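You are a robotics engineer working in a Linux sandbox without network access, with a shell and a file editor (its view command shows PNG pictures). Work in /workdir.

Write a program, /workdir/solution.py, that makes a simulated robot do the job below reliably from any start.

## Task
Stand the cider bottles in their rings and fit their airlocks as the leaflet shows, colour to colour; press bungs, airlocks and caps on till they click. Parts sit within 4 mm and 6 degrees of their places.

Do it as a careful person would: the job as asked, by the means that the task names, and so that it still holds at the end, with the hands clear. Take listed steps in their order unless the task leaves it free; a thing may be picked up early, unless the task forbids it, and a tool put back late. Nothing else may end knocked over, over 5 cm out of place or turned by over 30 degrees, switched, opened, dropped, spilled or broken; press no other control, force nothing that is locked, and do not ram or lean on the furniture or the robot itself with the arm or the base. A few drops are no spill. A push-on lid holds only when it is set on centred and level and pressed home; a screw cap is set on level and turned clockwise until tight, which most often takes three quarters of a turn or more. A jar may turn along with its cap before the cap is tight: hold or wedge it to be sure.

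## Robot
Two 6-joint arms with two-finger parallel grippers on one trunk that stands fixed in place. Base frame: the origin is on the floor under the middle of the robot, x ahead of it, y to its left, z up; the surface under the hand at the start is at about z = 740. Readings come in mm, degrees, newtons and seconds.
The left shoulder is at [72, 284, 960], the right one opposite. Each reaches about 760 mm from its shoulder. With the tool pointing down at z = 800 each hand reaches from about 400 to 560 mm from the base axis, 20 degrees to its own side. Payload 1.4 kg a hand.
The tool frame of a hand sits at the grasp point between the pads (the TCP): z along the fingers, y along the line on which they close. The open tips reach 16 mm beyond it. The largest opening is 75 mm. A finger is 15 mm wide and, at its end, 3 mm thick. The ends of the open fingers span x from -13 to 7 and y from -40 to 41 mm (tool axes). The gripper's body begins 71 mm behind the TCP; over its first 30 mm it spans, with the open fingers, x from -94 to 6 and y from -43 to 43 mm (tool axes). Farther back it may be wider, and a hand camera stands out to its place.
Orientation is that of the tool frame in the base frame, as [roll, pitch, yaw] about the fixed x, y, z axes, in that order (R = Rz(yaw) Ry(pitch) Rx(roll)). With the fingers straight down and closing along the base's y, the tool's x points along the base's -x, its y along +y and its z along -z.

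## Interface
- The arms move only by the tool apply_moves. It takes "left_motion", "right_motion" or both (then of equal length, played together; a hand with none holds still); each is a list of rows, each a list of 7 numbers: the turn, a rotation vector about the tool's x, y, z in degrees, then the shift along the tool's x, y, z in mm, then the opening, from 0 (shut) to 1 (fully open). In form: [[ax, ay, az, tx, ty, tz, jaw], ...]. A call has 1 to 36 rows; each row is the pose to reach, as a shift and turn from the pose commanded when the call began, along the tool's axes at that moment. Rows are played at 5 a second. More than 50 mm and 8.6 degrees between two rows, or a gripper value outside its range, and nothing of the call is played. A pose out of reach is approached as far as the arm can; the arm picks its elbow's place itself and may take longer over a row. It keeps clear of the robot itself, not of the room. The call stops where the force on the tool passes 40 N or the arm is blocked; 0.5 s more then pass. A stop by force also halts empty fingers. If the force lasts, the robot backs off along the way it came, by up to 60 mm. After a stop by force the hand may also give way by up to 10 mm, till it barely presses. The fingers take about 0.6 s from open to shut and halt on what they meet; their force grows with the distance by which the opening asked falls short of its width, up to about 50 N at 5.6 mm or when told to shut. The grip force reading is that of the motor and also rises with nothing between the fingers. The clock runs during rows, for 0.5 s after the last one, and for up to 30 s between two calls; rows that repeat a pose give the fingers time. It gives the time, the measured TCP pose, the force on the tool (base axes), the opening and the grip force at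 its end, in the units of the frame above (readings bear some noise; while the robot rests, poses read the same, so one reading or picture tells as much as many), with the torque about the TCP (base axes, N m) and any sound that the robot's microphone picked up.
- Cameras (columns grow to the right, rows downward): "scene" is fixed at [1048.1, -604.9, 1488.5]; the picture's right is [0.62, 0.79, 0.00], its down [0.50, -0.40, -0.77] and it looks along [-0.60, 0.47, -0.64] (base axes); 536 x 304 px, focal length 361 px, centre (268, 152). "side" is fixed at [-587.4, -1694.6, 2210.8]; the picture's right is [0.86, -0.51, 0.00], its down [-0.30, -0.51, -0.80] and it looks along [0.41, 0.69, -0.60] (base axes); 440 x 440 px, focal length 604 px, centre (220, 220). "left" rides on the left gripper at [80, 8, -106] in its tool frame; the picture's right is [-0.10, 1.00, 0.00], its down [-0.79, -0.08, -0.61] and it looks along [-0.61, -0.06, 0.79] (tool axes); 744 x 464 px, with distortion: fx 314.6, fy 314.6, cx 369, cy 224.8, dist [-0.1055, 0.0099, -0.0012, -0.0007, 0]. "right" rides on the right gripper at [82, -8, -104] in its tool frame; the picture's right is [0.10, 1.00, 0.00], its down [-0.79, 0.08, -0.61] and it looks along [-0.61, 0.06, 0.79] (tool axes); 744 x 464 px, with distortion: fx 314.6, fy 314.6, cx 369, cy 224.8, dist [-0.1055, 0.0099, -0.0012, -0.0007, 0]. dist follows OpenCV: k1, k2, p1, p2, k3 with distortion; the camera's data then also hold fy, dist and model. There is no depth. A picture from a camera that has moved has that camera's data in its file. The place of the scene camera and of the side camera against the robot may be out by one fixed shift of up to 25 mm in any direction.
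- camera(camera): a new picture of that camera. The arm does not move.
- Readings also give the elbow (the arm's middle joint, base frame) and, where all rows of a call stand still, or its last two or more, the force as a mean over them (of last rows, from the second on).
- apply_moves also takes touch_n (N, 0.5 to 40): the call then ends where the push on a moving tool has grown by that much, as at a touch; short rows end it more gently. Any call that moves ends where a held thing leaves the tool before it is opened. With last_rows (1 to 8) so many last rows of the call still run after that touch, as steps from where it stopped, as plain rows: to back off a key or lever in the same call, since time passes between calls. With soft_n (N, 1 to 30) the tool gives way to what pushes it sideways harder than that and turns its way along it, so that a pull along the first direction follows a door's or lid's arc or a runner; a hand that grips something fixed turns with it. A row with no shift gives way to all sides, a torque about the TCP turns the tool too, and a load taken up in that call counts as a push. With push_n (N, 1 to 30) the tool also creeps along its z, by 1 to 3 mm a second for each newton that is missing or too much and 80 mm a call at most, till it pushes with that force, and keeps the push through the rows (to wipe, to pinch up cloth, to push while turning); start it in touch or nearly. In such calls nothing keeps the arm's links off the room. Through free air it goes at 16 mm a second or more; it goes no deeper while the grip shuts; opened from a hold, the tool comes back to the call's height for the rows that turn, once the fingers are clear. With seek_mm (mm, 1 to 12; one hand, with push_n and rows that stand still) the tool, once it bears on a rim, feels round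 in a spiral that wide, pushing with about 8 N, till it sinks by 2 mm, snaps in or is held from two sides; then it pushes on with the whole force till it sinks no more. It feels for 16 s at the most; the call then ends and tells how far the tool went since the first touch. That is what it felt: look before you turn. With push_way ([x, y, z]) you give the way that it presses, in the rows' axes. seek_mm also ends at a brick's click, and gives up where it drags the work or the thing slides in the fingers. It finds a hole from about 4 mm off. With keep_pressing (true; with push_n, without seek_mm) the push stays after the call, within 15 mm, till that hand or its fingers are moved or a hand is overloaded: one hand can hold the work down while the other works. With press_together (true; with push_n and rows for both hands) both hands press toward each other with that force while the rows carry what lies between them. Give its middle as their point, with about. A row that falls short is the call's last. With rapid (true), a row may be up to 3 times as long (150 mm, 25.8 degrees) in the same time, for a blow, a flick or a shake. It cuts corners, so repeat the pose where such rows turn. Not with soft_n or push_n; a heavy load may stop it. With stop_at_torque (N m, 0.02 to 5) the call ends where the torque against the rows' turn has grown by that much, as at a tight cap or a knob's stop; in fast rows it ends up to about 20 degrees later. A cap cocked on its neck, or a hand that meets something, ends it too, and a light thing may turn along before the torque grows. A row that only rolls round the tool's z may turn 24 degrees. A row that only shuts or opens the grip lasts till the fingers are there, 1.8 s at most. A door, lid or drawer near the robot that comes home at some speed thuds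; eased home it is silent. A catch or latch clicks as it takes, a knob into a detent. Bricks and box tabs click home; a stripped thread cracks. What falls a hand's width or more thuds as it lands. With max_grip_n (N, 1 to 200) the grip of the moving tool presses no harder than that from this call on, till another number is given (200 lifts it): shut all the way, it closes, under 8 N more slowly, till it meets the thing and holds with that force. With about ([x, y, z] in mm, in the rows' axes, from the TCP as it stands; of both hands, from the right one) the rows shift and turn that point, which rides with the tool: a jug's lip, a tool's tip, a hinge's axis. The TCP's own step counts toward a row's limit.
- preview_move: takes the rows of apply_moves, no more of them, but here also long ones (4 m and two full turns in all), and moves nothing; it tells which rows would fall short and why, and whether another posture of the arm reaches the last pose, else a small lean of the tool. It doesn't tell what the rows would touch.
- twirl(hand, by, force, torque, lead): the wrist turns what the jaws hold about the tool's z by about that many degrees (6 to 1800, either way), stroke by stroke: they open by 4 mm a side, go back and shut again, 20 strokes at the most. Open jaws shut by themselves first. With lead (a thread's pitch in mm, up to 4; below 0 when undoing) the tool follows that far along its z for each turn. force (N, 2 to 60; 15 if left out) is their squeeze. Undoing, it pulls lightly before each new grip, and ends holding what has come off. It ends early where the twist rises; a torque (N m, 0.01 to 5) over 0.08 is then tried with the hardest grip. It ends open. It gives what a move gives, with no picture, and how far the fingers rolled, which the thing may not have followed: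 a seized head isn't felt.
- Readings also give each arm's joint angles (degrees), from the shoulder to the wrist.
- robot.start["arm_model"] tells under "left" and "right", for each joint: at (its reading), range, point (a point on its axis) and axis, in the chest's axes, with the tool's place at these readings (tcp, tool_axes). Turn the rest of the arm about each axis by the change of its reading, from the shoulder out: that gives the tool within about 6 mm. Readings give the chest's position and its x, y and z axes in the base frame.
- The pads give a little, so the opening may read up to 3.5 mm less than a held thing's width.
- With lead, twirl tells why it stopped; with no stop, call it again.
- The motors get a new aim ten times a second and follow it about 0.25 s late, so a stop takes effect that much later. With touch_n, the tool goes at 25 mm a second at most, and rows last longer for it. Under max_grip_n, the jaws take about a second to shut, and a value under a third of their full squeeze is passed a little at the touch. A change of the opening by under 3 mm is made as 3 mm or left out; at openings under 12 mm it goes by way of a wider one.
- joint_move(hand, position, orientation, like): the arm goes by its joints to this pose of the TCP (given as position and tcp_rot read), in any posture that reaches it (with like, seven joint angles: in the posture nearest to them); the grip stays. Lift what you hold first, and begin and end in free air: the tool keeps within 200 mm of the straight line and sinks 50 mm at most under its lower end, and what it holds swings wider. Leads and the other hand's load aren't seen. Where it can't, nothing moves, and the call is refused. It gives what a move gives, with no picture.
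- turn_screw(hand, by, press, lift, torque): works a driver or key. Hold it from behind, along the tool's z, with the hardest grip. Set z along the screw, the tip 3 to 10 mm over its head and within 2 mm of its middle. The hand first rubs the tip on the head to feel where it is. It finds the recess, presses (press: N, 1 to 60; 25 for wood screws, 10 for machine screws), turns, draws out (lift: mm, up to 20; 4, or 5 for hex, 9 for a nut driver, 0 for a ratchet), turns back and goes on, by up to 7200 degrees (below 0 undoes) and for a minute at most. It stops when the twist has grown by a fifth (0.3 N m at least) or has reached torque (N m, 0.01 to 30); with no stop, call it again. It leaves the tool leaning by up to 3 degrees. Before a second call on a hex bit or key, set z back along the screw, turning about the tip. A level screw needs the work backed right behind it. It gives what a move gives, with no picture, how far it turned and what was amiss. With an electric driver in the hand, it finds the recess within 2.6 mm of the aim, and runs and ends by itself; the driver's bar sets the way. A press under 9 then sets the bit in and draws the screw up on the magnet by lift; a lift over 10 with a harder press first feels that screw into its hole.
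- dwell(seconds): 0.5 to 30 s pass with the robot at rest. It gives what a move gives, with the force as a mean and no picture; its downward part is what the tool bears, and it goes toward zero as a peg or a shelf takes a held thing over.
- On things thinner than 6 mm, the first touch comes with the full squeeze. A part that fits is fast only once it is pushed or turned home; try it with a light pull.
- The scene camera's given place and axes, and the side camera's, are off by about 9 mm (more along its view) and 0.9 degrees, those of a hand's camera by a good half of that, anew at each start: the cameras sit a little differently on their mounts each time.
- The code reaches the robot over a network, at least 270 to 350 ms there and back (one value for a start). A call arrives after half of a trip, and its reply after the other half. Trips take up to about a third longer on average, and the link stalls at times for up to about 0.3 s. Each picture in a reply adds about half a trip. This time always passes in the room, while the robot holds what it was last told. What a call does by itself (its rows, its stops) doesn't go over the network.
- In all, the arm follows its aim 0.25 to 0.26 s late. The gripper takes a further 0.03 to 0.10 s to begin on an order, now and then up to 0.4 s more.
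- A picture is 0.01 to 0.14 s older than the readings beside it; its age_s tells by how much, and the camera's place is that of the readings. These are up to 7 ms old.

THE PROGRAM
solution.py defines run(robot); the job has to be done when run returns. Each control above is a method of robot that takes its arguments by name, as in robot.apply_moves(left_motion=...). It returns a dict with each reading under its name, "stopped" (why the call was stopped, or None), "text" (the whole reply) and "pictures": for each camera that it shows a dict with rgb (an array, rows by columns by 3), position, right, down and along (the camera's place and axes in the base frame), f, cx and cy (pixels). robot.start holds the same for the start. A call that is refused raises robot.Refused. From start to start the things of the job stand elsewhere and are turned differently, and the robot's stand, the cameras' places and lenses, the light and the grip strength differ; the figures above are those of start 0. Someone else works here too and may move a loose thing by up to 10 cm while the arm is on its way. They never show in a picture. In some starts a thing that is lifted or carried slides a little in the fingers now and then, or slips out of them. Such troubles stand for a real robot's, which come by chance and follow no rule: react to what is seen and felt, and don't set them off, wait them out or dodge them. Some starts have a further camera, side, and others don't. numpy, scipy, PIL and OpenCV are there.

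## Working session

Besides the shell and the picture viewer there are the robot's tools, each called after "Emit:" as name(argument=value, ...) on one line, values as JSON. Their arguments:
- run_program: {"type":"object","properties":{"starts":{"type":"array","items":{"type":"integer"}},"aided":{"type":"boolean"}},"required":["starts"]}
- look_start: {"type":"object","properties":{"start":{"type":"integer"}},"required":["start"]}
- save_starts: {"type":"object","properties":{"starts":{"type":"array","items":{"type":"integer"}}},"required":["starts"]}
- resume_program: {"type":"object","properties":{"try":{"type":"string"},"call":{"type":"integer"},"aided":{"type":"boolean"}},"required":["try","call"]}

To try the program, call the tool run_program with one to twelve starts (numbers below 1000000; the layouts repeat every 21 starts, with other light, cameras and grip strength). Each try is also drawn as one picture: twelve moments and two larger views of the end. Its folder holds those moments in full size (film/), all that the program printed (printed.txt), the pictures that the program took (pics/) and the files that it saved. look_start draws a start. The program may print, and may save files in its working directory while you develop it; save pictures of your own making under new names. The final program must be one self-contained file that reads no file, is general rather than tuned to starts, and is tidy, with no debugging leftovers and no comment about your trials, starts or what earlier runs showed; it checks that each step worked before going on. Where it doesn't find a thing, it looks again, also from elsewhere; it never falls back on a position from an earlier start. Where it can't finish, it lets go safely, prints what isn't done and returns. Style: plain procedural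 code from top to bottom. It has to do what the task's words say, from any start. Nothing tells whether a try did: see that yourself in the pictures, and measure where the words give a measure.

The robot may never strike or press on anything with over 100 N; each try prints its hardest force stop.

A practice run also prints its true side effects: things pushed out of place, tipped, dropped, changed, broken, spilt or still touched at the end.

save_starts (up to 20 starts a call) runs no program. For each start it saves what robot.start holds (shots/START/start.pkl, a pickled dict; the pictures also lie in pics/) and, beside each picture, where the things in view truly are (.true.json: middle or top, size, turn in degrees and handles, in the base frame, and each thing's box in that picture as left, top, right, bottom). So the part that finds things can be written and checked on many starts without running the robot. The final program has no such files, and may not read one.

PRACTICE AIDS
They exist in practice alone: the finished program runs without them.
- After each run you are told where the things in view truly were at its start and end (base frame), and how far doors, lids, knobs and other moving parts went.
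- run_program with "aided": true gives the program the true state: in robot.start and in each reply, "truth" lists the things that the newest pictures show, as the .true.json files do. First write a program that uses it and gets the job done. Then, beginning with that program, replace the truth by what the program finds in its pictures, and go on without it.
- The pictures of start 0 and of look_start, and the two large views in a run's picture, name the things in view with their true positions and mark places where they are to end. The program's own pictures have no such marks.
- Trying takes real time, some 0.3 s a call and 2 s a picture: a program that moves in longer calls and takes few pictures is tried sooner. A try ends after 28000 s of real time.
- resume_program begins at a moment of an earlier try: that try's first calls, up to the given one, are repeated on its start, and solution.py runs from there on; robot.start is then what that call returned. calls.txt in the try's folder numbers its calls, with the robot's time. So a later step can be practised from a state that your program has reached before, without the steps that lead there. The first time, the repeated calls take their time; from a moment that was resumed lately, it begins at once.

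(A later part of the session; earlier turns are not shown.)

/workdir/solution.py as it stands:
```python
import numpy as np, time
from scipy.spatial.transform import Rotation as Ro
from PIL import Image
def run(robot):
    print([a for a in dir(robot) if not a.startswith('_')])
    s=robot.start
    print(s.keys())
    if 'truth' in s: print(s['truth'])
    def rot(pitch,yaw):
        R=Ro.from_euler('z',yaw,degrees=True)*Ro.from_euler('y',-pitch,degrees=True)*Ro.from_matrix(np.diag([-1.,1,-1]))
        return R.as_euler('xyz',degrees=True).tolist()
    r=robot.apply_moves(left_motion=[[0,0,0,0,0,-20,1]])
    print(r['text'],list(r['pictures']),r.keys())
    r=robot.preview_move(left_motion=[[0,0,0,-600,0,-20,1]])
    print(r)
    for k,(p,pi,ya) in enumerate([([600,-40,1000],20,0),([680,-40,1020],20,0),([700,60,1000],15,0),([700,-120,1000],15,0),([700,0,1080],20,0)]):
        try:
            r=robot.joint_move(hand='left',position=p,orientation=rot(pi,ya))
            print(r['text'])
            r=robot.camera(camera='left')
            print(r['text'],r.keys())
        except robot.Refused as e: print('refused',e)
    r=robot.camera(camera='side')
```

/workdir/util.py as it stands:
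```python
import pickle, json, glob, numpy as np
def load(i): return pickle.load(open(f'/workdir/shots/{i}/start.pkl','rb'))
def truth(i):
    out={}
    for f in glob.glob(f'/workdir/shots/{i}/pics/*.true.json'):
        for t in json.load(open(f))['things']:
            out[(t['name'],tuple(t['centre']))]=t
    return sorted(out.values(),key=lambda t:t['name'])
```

```bash
cd /workdir; cat > kin0.py <<'E'
import numpy as np
from scipy.spatial.transform import Rotation as Ro
from util import *
def fk_model(m,q):
    T=np.eye(4)
    for p,a,q0,qi in zip(m['point'],m['axis'],m['at'],q):
        a=np.array(a,float)
        if np.linalg.norm(a)<.5: continue
        R=Ro.from_rotvec(a/np.linalg.norm(a)*np.radians(qi-q0)).as_matrix()
        A=np.eye(4);A[:3,:3]=R;A[:3,3]=np.array(p)-R@np.array(p)
        T=T@A
    H=np.eye(4);H[:3,:3]=np.array(m['tool_axes']).T;H[:3,3]=m['tcp']
    return T@H,T
if __name__=='__main__':
  np.set_printoptions(precision=3,suppress=True)
  for i in (0,1,4,9):
    d=load(i)
    for h in ('left','right'):
        m=d['arm_model'][h]
        q=[0,0,0,90,0,90,0]
        H,_=fk_model(m,q); print(i,h,H[:3,3],H[:3,:3].ravel())
        if i==0:
          for j in range(7):
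            mm=dict(m); qq=list(q[:j])+list(m['at'][j:])
            _,T=fk_model(m,qq); print('   ',j,T[:3,:3]@m['point'][j]+T[:3,3],T[:3,:3]@m['axis'][j])
        p=d['pictures'][h]
        R=Ro.from_euler('xyz',d[h+'_tcp_rot'],degrees=True).as_matrix()
        print('   cam',R.T@(p['position']-d[h+'_position']),R.T@p['right'],R.T@p['down'],R.T@p['along'],p['cx'],p['cy'],p['f'],p['dist'])
E
python3 kin0.py
```

```text
0 left [565.32  299.992 279.997] [-0.  0.  1. -0.  1. -0. -1. -0. -0.]
    0 [ 60.  300.  -40.9] [ 0.  0. -1.]
    1 [ 80.02  299.926   0.   ] [0. 1. 0.]
    2 [ 80.02  299.926   0.   ] [0. 0. 0.]
    3 [ 79.97  299.971 263.939] [0. 1. 0.]
    4 [325.008 299.977 323.945] [0. 1. 0.]
    5 [399.033 300.008 363.513] [ 0. -0.  1.]
    6 [434.309 299.947 323.962] [-1.  0.  0.]
   cam [  79.626    7.673 -107.553] [-0.097  0.995  0.   ] [-0.787 -0.076 -0.612] [-0.609 -0.059  0.791] 369.0 224.8 314.6 [-0.105  0.01  -0.001 -0.001  0.   ]
0 right [ 565.237 -299.936  280.012] [-0.  0.  1.  0.  1. -0. -1.  0. -0.]
    0 [  60.  -300.   -40.9] [0. 0. 1.]
    1 [  80.003 -299.935    0.   ] [-0.  1.  0.]
    2 [  80.003 -299.935    0.   ] [0. 0. 0.]
    3 [  80.023 -299.96   264.043] [-0.  1. -0.]
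    4 [ 324.969 -299.935  323.97 ] [-0.  1. -0.]
    5 [ 398.966 -299.929  363.523] [-0. -0. -1.]
    6 [ 434.27  -299.995  324.01 ] [ 1. -0. -0.]
   cam [  81.756   -8.893 -104.47 ] [0.099 0.995 0.   ] [-0.786  0.078 -0.613] [-0.61  0.06  0.79] 369.0 224.8 314.6 [-0.105  0.01  -0.001 -0.001  0.   ]
1 left [565.215 299.958 279.902] [-0.  0.  1. -0.  1. -0. -1. -0. -0.]
   cam [  79.055    7.836 -107.09 ] [-0.098  0.995 -0.   ] [-0.786 -0.077 -0.613] [-0.61 -0.06  0.79] 369.0 224.8 314.6 [-0.105  0.01  -0.001 -0.001  0.   ]
1 right [ 565.315 -299.995  280.046] [-0. -0.  1.  0.  1.  0. -1.  0. -0.]
   cam [  79.378   -7.305 -106.34 ] [0.097 0.995 0.   ] [-0.786  0.077 -0.613] [-0.61   0.059  0.79 ] 369.0 224.8 314.6 [-0.105  0.01  -0.001 -0.001  0.   ]
4 left [565.283 300.062 279.967] [ 0. -0.  1. -0.  1.  0. -1. -0.  0.]
   cam [  79.954    8.205 -108.141] [-0.096  0.995 -0.   ] [-0.787 -0.076 -0.613] [-0.61  -0.059  0.79 ] 369.0 224.8 314.6 [-0.105  0.01  -0.001 -0.001  0.   ]
4 right [ 565.254 -300.007  280.072] [ 0.  0.  1.  0.  1. -0. -1.  0.  0.]
   cam [  80.3   -8.  -106.5] [0.099 0.995 0.   ] [-0.786  0.079 -0.613] [-0.61   0.061  0.79 ] 369.0 224.8 314.6 [-0.105  0.01  -0.001 -0.001  0.   ]
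9 left [565.244 299.978 280.048] [ 0.  0.  1.  0.  1. -0. -1.  0.  0.]
   cam [  79.779    7.213 -107.041] [-0.097  0.995 -0.   ] [-0.788 -0.077 -0.611] [-0.608 -0.059  0.792] 369.0 224.8 314.6 [-0.105  0.01  -0.001 -0.001  0.   ]
9 right [ 565.263 -299.981  280.044] [-0. -0.  1.  0.  1.  0. -1.  0. -0.]
   cam [  79.115   -8.39  -106.43 ] [0.099 0.995 0.   ] [-0.788  0.079 -0.611] [-0.608  0.06   0.792] 369.0 224.8 314.6 [-0.105  0.01  -0.001 -0.001  0.   ]
```

```bash
cd /workdir; cat > kin.py <<'E'
import numpy as np
from scipy.spatial.transform import Rotation as Ro
SIDE={'left':1.0,'right':-1.0}
LIM=np.array([[-148,173],[-88,118],[2,175],[-88,88],[2,178],[-118,118]],float)
def rx(a):
    c,s=np.cos(np.radians(a)),np.sin(np.radians(a)); return np.array([[1,0,0],[0,c,-s],[0,s,c]])
def ry(a):
    c,s=np.cos(np.radians(a)),np.sin(np.radians(a)); return np.array([[c,0,s],[0,1,0],[-s,0,c]])
def rz(a):
    c,s=np.cos(np.radians(a)),np.sin(np.radians(a)); return np.array([[c,-s,0],[s,c,0],[0,0,1]])
def fk(hand,q,chain=False):
    s=SIDE[hand]
    R=rz(-s*q[0]); p0=np.array([60,300*s,960.]); sh=p0+R@[20,0,0]
    R=R@ry(q[1]); el=sh+R@[0,0,264]
    R=R@ry(q[2]); w5=el+R@[-60,0,245]
    R=R@ry(q[3]); w6=w5+R@[0,0,74]
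    R=R@rx(-s*(q[4]-90))@rz(-s*q[5])
    p=w6+R@[44,0,166.3]
    if chain: return p,R,[p0,sh,el,w5,w6]
    return p,R
def ik(hand,p,R):
    s=SIDE[hand]
    w6=p-R@[44,0,166.3]-[60,300*s,960]
    yaw=np.degrees(np.arctan2(w6[1],w6[0]))
    A=rz(-yaw)@R; z=A[:,2]
    b=np.degrees(np.arcsin(np.clip(-z[1],-1,1)))
    phi=np.degrees(np.arctan2(z[0],z[2]))%360
    B=rx(-b)@ry(-phi)@A
    roll=np.degrees(np.arctan2(B[1,0],B[0,0]))
    r=np.hypot(w6[0],w6[1])-20-74*np.sin(np.radians(phi)); h=w6[2]-74*np.cos(np.radians(phi))
    L1,L2=264,np.hypot(60,245); off=np.degrees(np.arctan2(60,245))
    d=np.hypot(r,h); c=(d*d-L1*L1-L2*L2)/(2*L1*L2)
    e=np.arccos(np.clip(c,-1,1))
    q2=np.degrees(np.arctan2(r,h)-np.arctan2(L2*np.sin(e),L1+L2*np.cos(e)))
    q3=np.degrees(e)+off
    return np.array([-s*yaw,q2,q3,phi-q2-q3,90-s*b,-s*roll]), L1+L2-d
def tool(az,tilt,roll=0):
    return rz(az)@ry(180-tilt)@rz(roll)
if __name__=='__main__':
    from kin0 import *
    np.set_printoptions(precision=2,suppress=True)
    rng=np.random.default_rng(0)
    d=load(0)
    for h in SIDE:
        for k in range(4):
            q=rng.uniform([-50,0,30,-60,30,-110],[50,90,120,80,150,110])
            H,_=fk_model(d['arm_model'][h],[q[0],q[1],0,*q[2:]])
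            p,R=fk(h,q)
            print(H[:3,3]+[0,0,960]-p,abs(H[:3,:3]-R).max(),ik(h,p,R)[0]-q)
    for p,t in [([600,-40,1000],40),([680,-40,1000],50),([700,-40,1020],55),([740,-40,980],50)]:
        print(ik('right',np.array(p,float),tool(0,t)),ik('left',np.array(p,float),tool(0,t)))
E
python3 kin.py
```

```text
[ 0.02 -0.02  0.02] 6.603019234530105e-05 [-0.  0. -0.  0. -0.  0.]
[-0.04 -0.08 -0.11] 2.3123463738006222e-05 [ 0.  0. -0.  0.  0. -0.]
[ 0.   -0.01 -0.01] 5.130123943618975e-05 [-0.  0.  0. -0.  0. -0.]
[-0.03 -0.01  0.02] 7.603121038168847e-05 [ 0. -0.  0. -0.  0.  0.]
[0.03 0.04 0.01] 0.00012076154996976118 [ 0.  0.  0. -0.  0. -0.]
[-0.04  0.06 -0.05] 0.00014919386193396056 [ 0. -0. -0.  0.  0.  0.]
[-0.    0.05  0.09] 0.0001697609355673091 [-0.  0.  0. -0.  0. -0.]
[ 0.03  0.05 -0.01] 0.00017467061868152445 [-0.  0.  0. -0.  0. -0.]
(array([ 29.12,  61.51,  13.76,  68.48, 108.23,  23.11]), np.float64(-19.16224128673764)) (array([ 36.07,  63.53,  13.76,  68.56, 112.24,  29.16]), np.float64(-60.15263725875786))
(array([ 26.53,  65.54,  13.76,  53.87, 110.01,  17.79]), np.float64(-42.085451103799414)) (array([ 33.13,  67.03,  13.76,  54.26, 114.75,  22.76]), np.float64(-80.85043753885157))
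(array([ 26.17,  65.13,  13.76,  49.07, 111.18,  15.74]), np.float64(-47.122223851422746)) (array([ 32.73,  66.61,  13.76,  49.4 , 116.29,  20.24]), np.float64(-85.16500754484332))
(array([ 24.11,  69.45,  13.76,  49.38, 108.24,  16.05]), np.float64(-83.90075993224173)) (array([ 30.34,  70.52,  13.76,  49.91, 112.77,  20.62]), np.float64(-120.19358497290375))
```

```bash
cd /workdir; (cat kin.py | sed '/^if __name__/,$d'; cat <<'E'
def run(robot):
    def eul(R): return Ro.from_matrix(R).as_euler('xyz',degrees=True).tolist()
    for hand,p,az,t in [('left',[400,330,1000],0,20),('right',[560,-100,960],15,55),('right',[660,-100,940],10,65),('right',[660,-20,960],15,70),('right',[680,-160,960],10,70),('right',[690,-120,860],10,70)]:
        R=tool(az,t); print(ik(hand,np.array(p,float),R))
        if p[2]<900: continue
        try:
            r=robot.joint_move(hand=hand,position=p,orientation=eul(R))
            print(r['text'])
            r=robot.camera(camera=hand)
            print(r['text'],r.keys())
        except robot.Refused as e: print('refused',e)
    r=robot.camera(camera='side')
E
) > solution.py
```

```text
(no output)
```

Emit:
run_program(starts=[0], aided=true)

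```text
start 0: the program ran to its end; ended at 10 s after 11 calls; force stops 0; side effects: none; picture: runs/004_start0/film.png
truly, at the start (base frame, mm): red trial bottle middle [316.0, 210.0, 812.0], turned -42.0 degrees; airlock float middle [316.0, -224.0, 762.0], turned 169.0 degrees; green trial bottle middle [641.0, -34.0, 812.0], turned 47.0 degrees; airlock float middle [488.0, -501.0, 762.0], turned 174.0 degrees; blue trial bottle middle [628.0, 107.0, 812.0], turned 46.0 degrees; airlock float middle [739.0, -301.0, 762.0], turned -62.0 degrees; red bung middle [262.0, -297.0, 753.0], turned -41.0 degrees; red airlock middle [524.0, -539.0, 757.0], turned 75.0 degrees; red airlock cap middle [336.0, -394.0, 747.0], turned -163.0 degrees; green bung middle [321.0, -492.0, 753.0], turned -78.0 degrees; green airlock middle [522.0, -249.0, 757.0], turned -110.0 degrees; green airlock cap middle [495.0, -595.0, 747.0], turned 54.0 degrees; blue bung middle [532.0, -426.0, 753.0], turned -126.0 degrees; blue airlock middle [599.0, -146.0, 757.0], turned -10.0 degrees; blue airlock cap middle [463.0, -331.0, 747.0], turned 29.0 degrees; airlock rack middle [610.0, -350.0, 755.0], turned -90.0 degrees
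truly, at the end (base frame, mm): red trial bottle middle [316.0, 210.0, 812.0], turned -42.0 degrees; airlock float middle [316.0, -224.0, 762.0], turned 169.0 degrees; green trial bottle middle [641.0, -34.0, 812.0], turned 47.0 degrees; airlock float middle [488.0, -501.0, 762.0], turned 174.0 degrees; blue trial bottle middle [628.0, 107.0, 812.0], turned 46.0 degrees; airlock float middle [739.0, -301.0, 762.0], turned -62.0 degrees; red bung middle [262.0, -297.0, 753.0], turned -41.0 degrees; red airlock middle [524.0, -539.0, 757.0], turned 75.0 degrees; red airlock cap middle [336.0, -394.0, 747.0], turned -163.0 degrees; green bung middle [321.0, -492.0, 753.0], turned -78.0 degrees; green airlock middle [522.0, -249.0, 757.0], turned -110.0 degrees; green airlock cap middle [495.0, -595.0, 747.0], turned 54.0 degrees; blue bung middle [532.0, -426.0, 753.0], turned -126.0 degrees; blue airlock middle [599.0, -146.0, 757.0], turned -10.0 degrees; blue airlock cap middle [463.0, -331.0, 747.0], turned 29.0 degrees; leaflet middle [845.0, -10.0, 873.0], turned -99.0 degrees
0
left_finger_force: 0.0
left_joint angles: [-5.3, 6.4, 0.0, 93.3, 60.4, 88.4, -4.9]
left_elbow: [108.9, 305.0, 1221.9]
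right_position: [659.5, -100.0, 940.2]
right_tcp_rot: [179.4, 64.8, -170.3]
right_contact_force: [-3.8, -1.7, -0.6]
right_ft_torque: [-0.03, 0.06, 0.03]
right_gripper_width: 75.0
right_finger_force: 0.0
right_joint angles: [20.5, 41.3, 0.0, 79.9, -5.7, 99.3, 4.7]
right_elbow: [241.9, -232.0, 1158.1]
chest position: [0.1, 0.1, 960.0]
chest axes: [[1.0, 0.0, 0.0], [0.0, 1.0, 0.0], [0.0, 0.0, 1.0]]
taken dict_keys(['stopped', 'text', 'taken', 'truth', 'pictures'])
(array([ 27.7057017 ,  45.80477379,  71.7035556 ,  -7.04745131,
       101.92780843,   4.40954195]), np.float64(64.56545984675824))
t: 7.3
left_position: [400.2, 331.0, 999.9]
left_tcp_rot: [179.8, 20.1, -179.8]
left_contact_force: [1.9, 0.3, 1.9]
left_ft_torque: [0.01, 0.0, -0.01]
left_gripper_width: 75.0
left_finger_force: 0.0
left_joint angles: [-5.4, 6.3, 0.0, 93.3, 60.4, 88.4, -4.9]
left_elbow: [108.9, 305.0, 1221.9]
right_position: [659.8, -20.4, 959.3]
right_tcp_rot: [179.8, 69.8, -165.2]
right_contact_force: [-1.3, -0.5, 0.3]
right_ft_torque: [0.02, 0.05, 0.0]
right_gripper_width: 75.0
right_finger_force: 0.2
right_joint angles: [27.7, 45.8, 0.0, 71.7, -6.9, 101.9, 4.5]
right_elbow: [245.1, -202.9, 1144.0]
chest position: [0.1, 0.1, 960.0]
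chest axes: [[1.0, 0.0, 0.0], [0.0, 1.0, 0.0], [0.0, 0.0, 1.0]]
taken dict_keys(['stopped', 'text', 'taken', 'truth', 'pictures'])
(array([ 13.50197629,  39.05490609,  83.54025012, -12.56071386,
        93.29054129,   1.19906509]), np.float64(92.73844064140775))
t: 9.1
left_position: [400.3, 330.5, 999.7]
left_tcp_rot: [179.8, 20.0, -179.9]
left_contact_force: [0.0, -0.7, -0.8]
left_ft_torque: [0.02, -0.02, -0.03]
left_gripper_width: 75.0
left_finger_force: 0.0
left_joint angles: [-5.3, 6.3, 0.0, 93.3, 60.4, 88.4, -4.8]
left_elbow: [109.1, 304.1, 1221.9]
right_position: [680.2, -159.4, 958.1]
right_tcp_rot: [179.5, 69.6, -170.2]
right_contact_force: [2.8, 0.1, 0.4]
right_ft_torque: [0.0, 0.04, -0.02]
right_gripper_width: 75.0
right_finger_force: 0.1
right_joint angles: [13.5, 39.4, 0.0, 83.1, -12.0, 93.0, 1.3]
right_elbow: [241.8, -255.8, 1163.9]
chest position: [0.1, 0.1, 960.0]
chest axes: [[1.0, 0.0, 0.0], [0.0, 1.0, 0.0], [0.0, 0.0, 1.0]]
taken dict_keys(['stopped', 'text', 'taken', 'truth', 'pictures'])
(array([ 17.57316328,  53.32857072,  82.50466525, -25.67136686,
        97.1140069 ,   2.60357108]), np.float64(90.08889439594924))
```

```bash
cd /workdir; ls runs/004_start0/pics; python3 -c "
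from PIL import Image
import glob
fs=sorted(glob.glob('runs/004_start0/pics/0*_right.png'))[1:]
W=Image.new('RGB',(744*2,464*2))
for i,f in enumerate(fs): W.paste(Image.open(f).rotate(180),(744*(i%2),464*(i//2)))
W.save('view/a.png')"
```

```text
000_left.json
000_left.png
000_right.json
000_right.png
000_scene.json
000_scene.png
000_side.json
000_side.png
002_left.json
002_left.png
004_right.json
004_right.png
007_right.json
007_right.png
009_right.json
009_right.png
011_right.json
011_right.png
012_side.json
012_side.png
```

View /workdir/view/a.png

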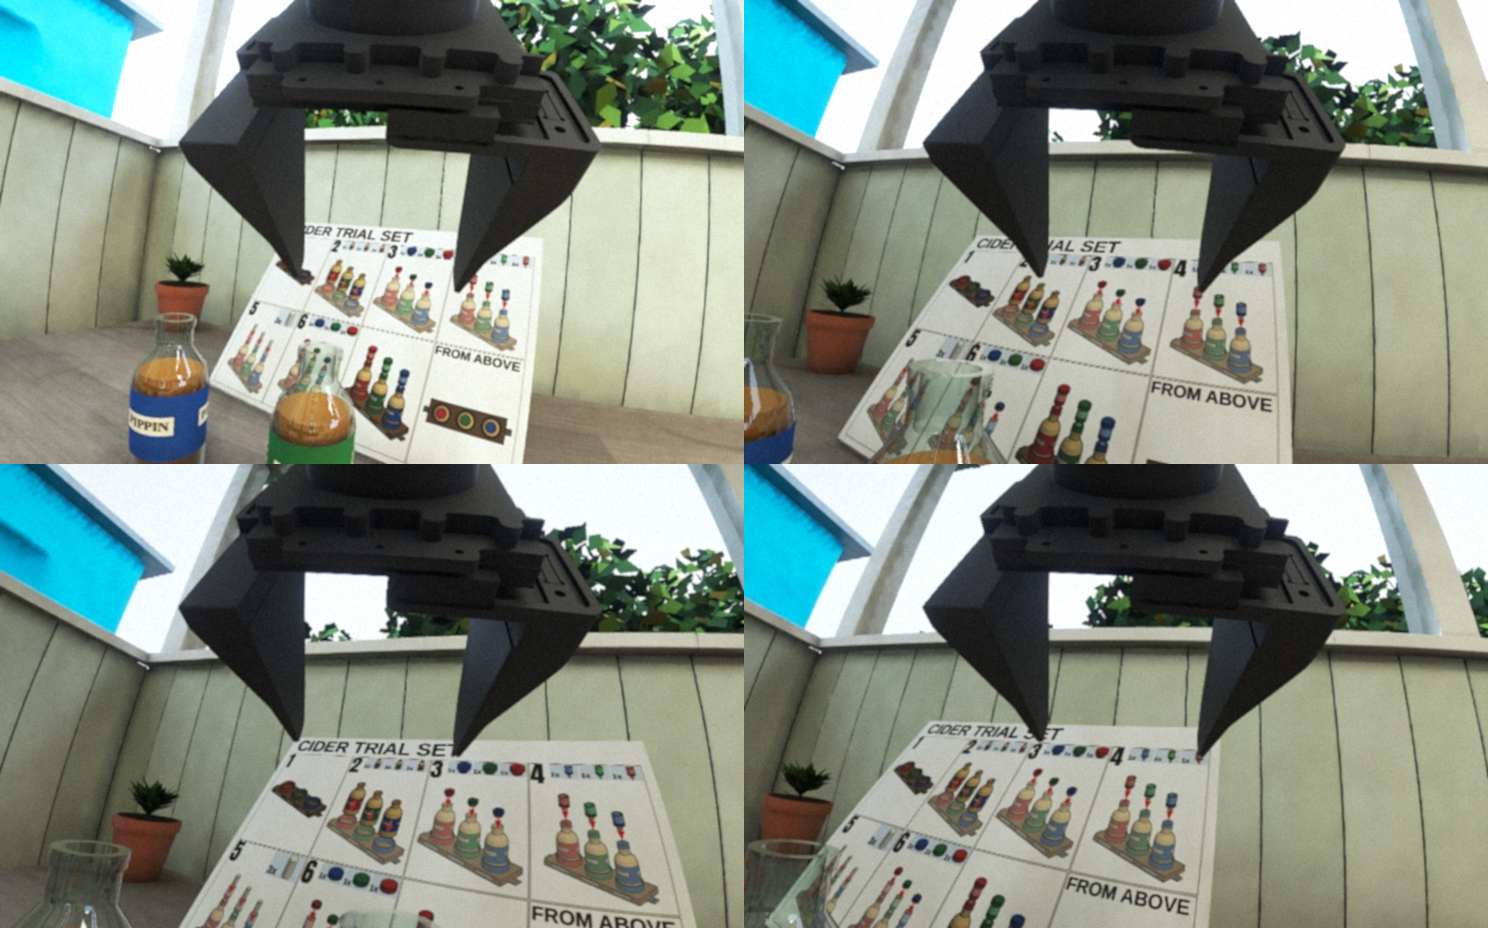

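View /workdir/runs/004_start0/film.png

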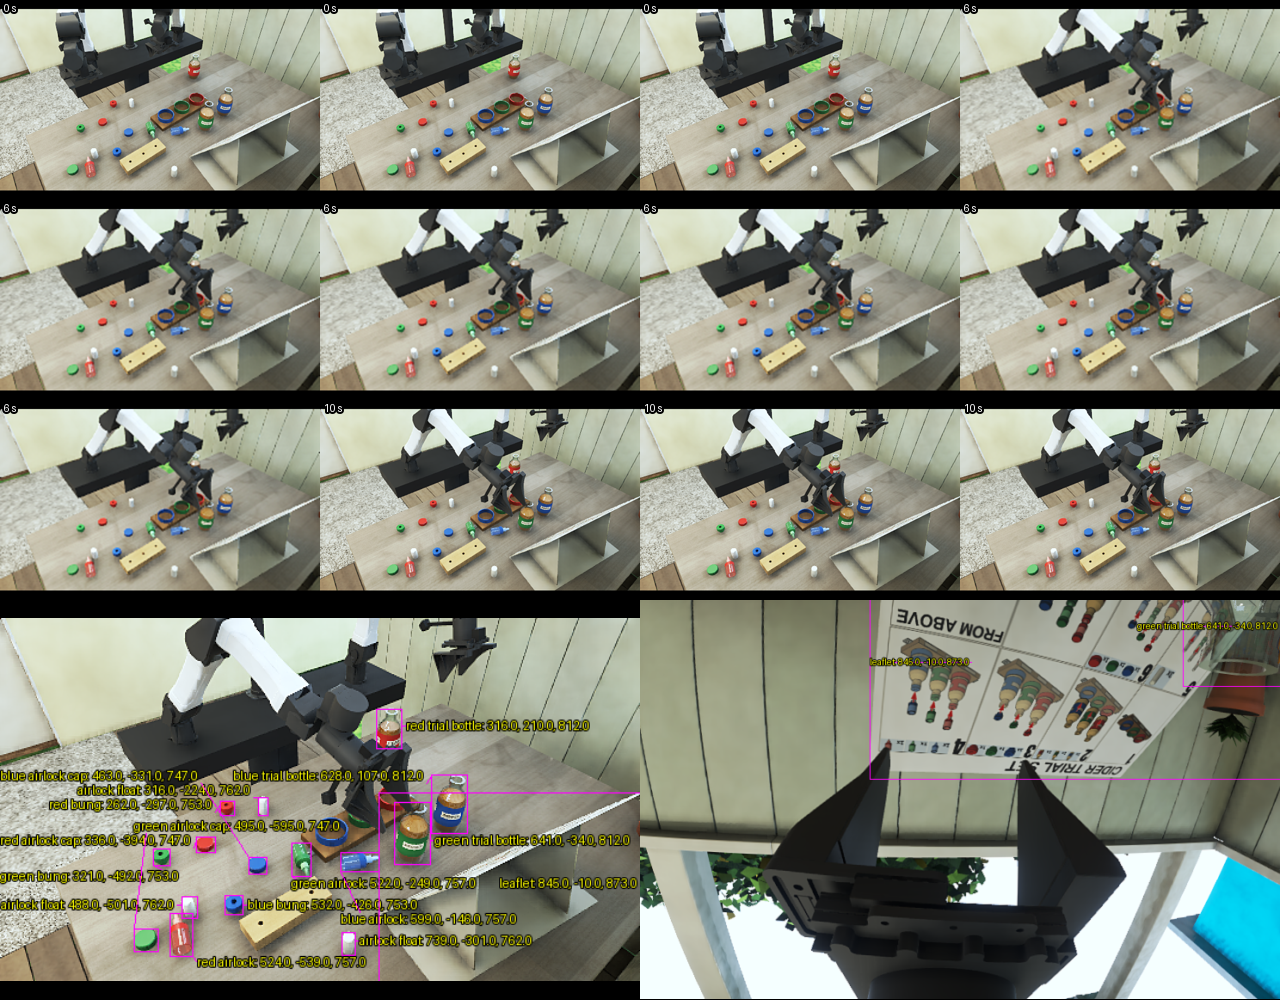

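```bash
cd /workdir; mkdir -p exp; cat > exp/base.py <<'E'
import pickle
S={}
def eul(R): return Ro.from_matrix(R).as_euler('xyz',degrees=True).tolist()
def pose(h): return np.array(S['r'][h+'_position']),Ro.from_euler('xyz',S['r'][h+'_tcp_rot'],degrees=True).as_matrix()
def joints(h): return np.delete(S['r'][h+'_joint angles'],2)
def play(h,poses,jaw,**kw):
    for i in range(0,len(poses),36):
        p0,R0=S.get('cmd'+h) or pose(h)
        rows=[[*np.degrees(Ro.from_matrix(R0.T@R).as_rotvec()),*(R0.T@(p-p0)),jaw] for p,R in poses[i:i+36]]
        S['r']=S['robot'].apply_moves(**{h+'_motion':[[float(v) for v in r] for r in rows]},**kw)
        S['cmd'+h]=poses[i:i+36][-1]
        if S['r']['stopped']:
            S['cmd'+h]=None
            return S['r']['stopped']
def qmove(h,q1,jaw=1,step=30):
    q0=ik(h,*(S.get('cmd'+h) or pose(h)))[0]
    n=1
    while True:
        P=[fk(h,q0+(q1-q0)*k/n) for k in range(n+1)]
        if all(np.linalg.norm(a[0]-b[0])<step and np.degrees(Ro.from_matrix(a[1].T@b[1]).magnitude())<7 for a,b in zip(P,P[1:])): break
        n+=1
    return play(h,P[1:]+P[-1:],jaw)
def line(h,p,R,jaw=1,step=20,**kw):
    p0,R0=S.get('cmd'+h) or pose(h)
    v=Ro.from_matrix(R0.T@R).as_rotvec()
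    n=int(max(np.linalg.norm(p-p0)/step,np.degrees(np.linalg.norm(v))/6))+1
    return play(h,[(p0+(p-p0)*k/n,R0@Ro.from_rotvec(v*k/n).as_matrix()) for k in range(1,n+1)],jaw,**kw)
def ok(h,p,R,m=2):
    q,sl=ik(h,np.array(p,float),R)
    return sl>2 and (q>LIM[:,0]+m).all() and (q<LIM[:,1]-m).all()
LOG=[]
def snap(h,tag=''):
    c=S['robot'].camera(camera=h)
    LOG.append(dict(hand=h,tag=tag,r={k:v for k,v in S['r'].items() if k!='pictures'},pic=c['pictures'][h],truth=c.get('truth'),cmd=S.get('cmd'+h)))
    return c
def dump(): pickle.dump(LOG,open('log.pkl','wb'))
def begin(robot):
    S.clear(); LOG.clear(); S['robot']=robot; S['r']=robot.start
def brief(h):
    r=S['r']; return f"t{r['t']} {r[h+'_position']} {r[h+'_tcp_rot']} F{r[h+'_contact_force']} w{r[h+'_gripper_width']} ff{r[h+'_finger_force']} {r['stopped']}"
E
cat > exp/e1.py <<'E'
def run(robot):
    begin(robot)
    rng=np.random.default_rng(1)
    T=robot.start['truth']
    cen=np.mean([t['centre'] for t in T if 'bottle' not in t['name']],0)
    for h,o in (('right','left'),('left','right')):
        qmove(o,np.array([-60,0,60,60,90,0.]))
        s=SIDE[h]
        n=0
        qmove(h,np.array([0,0,60,70,90,0.]))
        while n<26:
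            q=rng.uniform([-50,-20,20,-20,55,-100],[60,70,130,85,125,100])
            p,R=fk(h,q); c=p+R@[80,0,-106]
            d=R@[-0.35,0,.94]
            if not(940<p[2]<1080) or c[2]<950 or d[2]>-.55 or p[0]>650 or p[0]<250 or c[0]<200 or p[1]*s>420 or p[1]*s<-120: continue
            g=c+d*(740-c[2])/d[2]
            if np.linalg.norm((g-cen)[:2])>(170 if h=='right' else 230): continue
            q0=joints(h)
            if min(min(fk(h,q0+(q-q0)*u)[0][2],(lambda a:(a[0]+a[1]@[80,0,-106])[2])(fk(h,q0+(q-q0)*u))) for u in np.linspace(0,1,15))<930: continue
            st=qmove(h,q); n+=1
            print(h,q.round(1),(joints(h)-q).round(2),(pose(h)[0]-p).round(1),st)
            snap(h)
        qmove(h,np.array([0,0,60,70,90,0.]))
    dump()
E
cat > mk.sh <<'E'
#!/bin/bash
(sed '/^if __name__/,$d' kin.py; cat exp/base.py "$@") > solution.py
E
chmod +x mk.sh; ./mk.sh exp/e1.py
```

```text
(no output)
```

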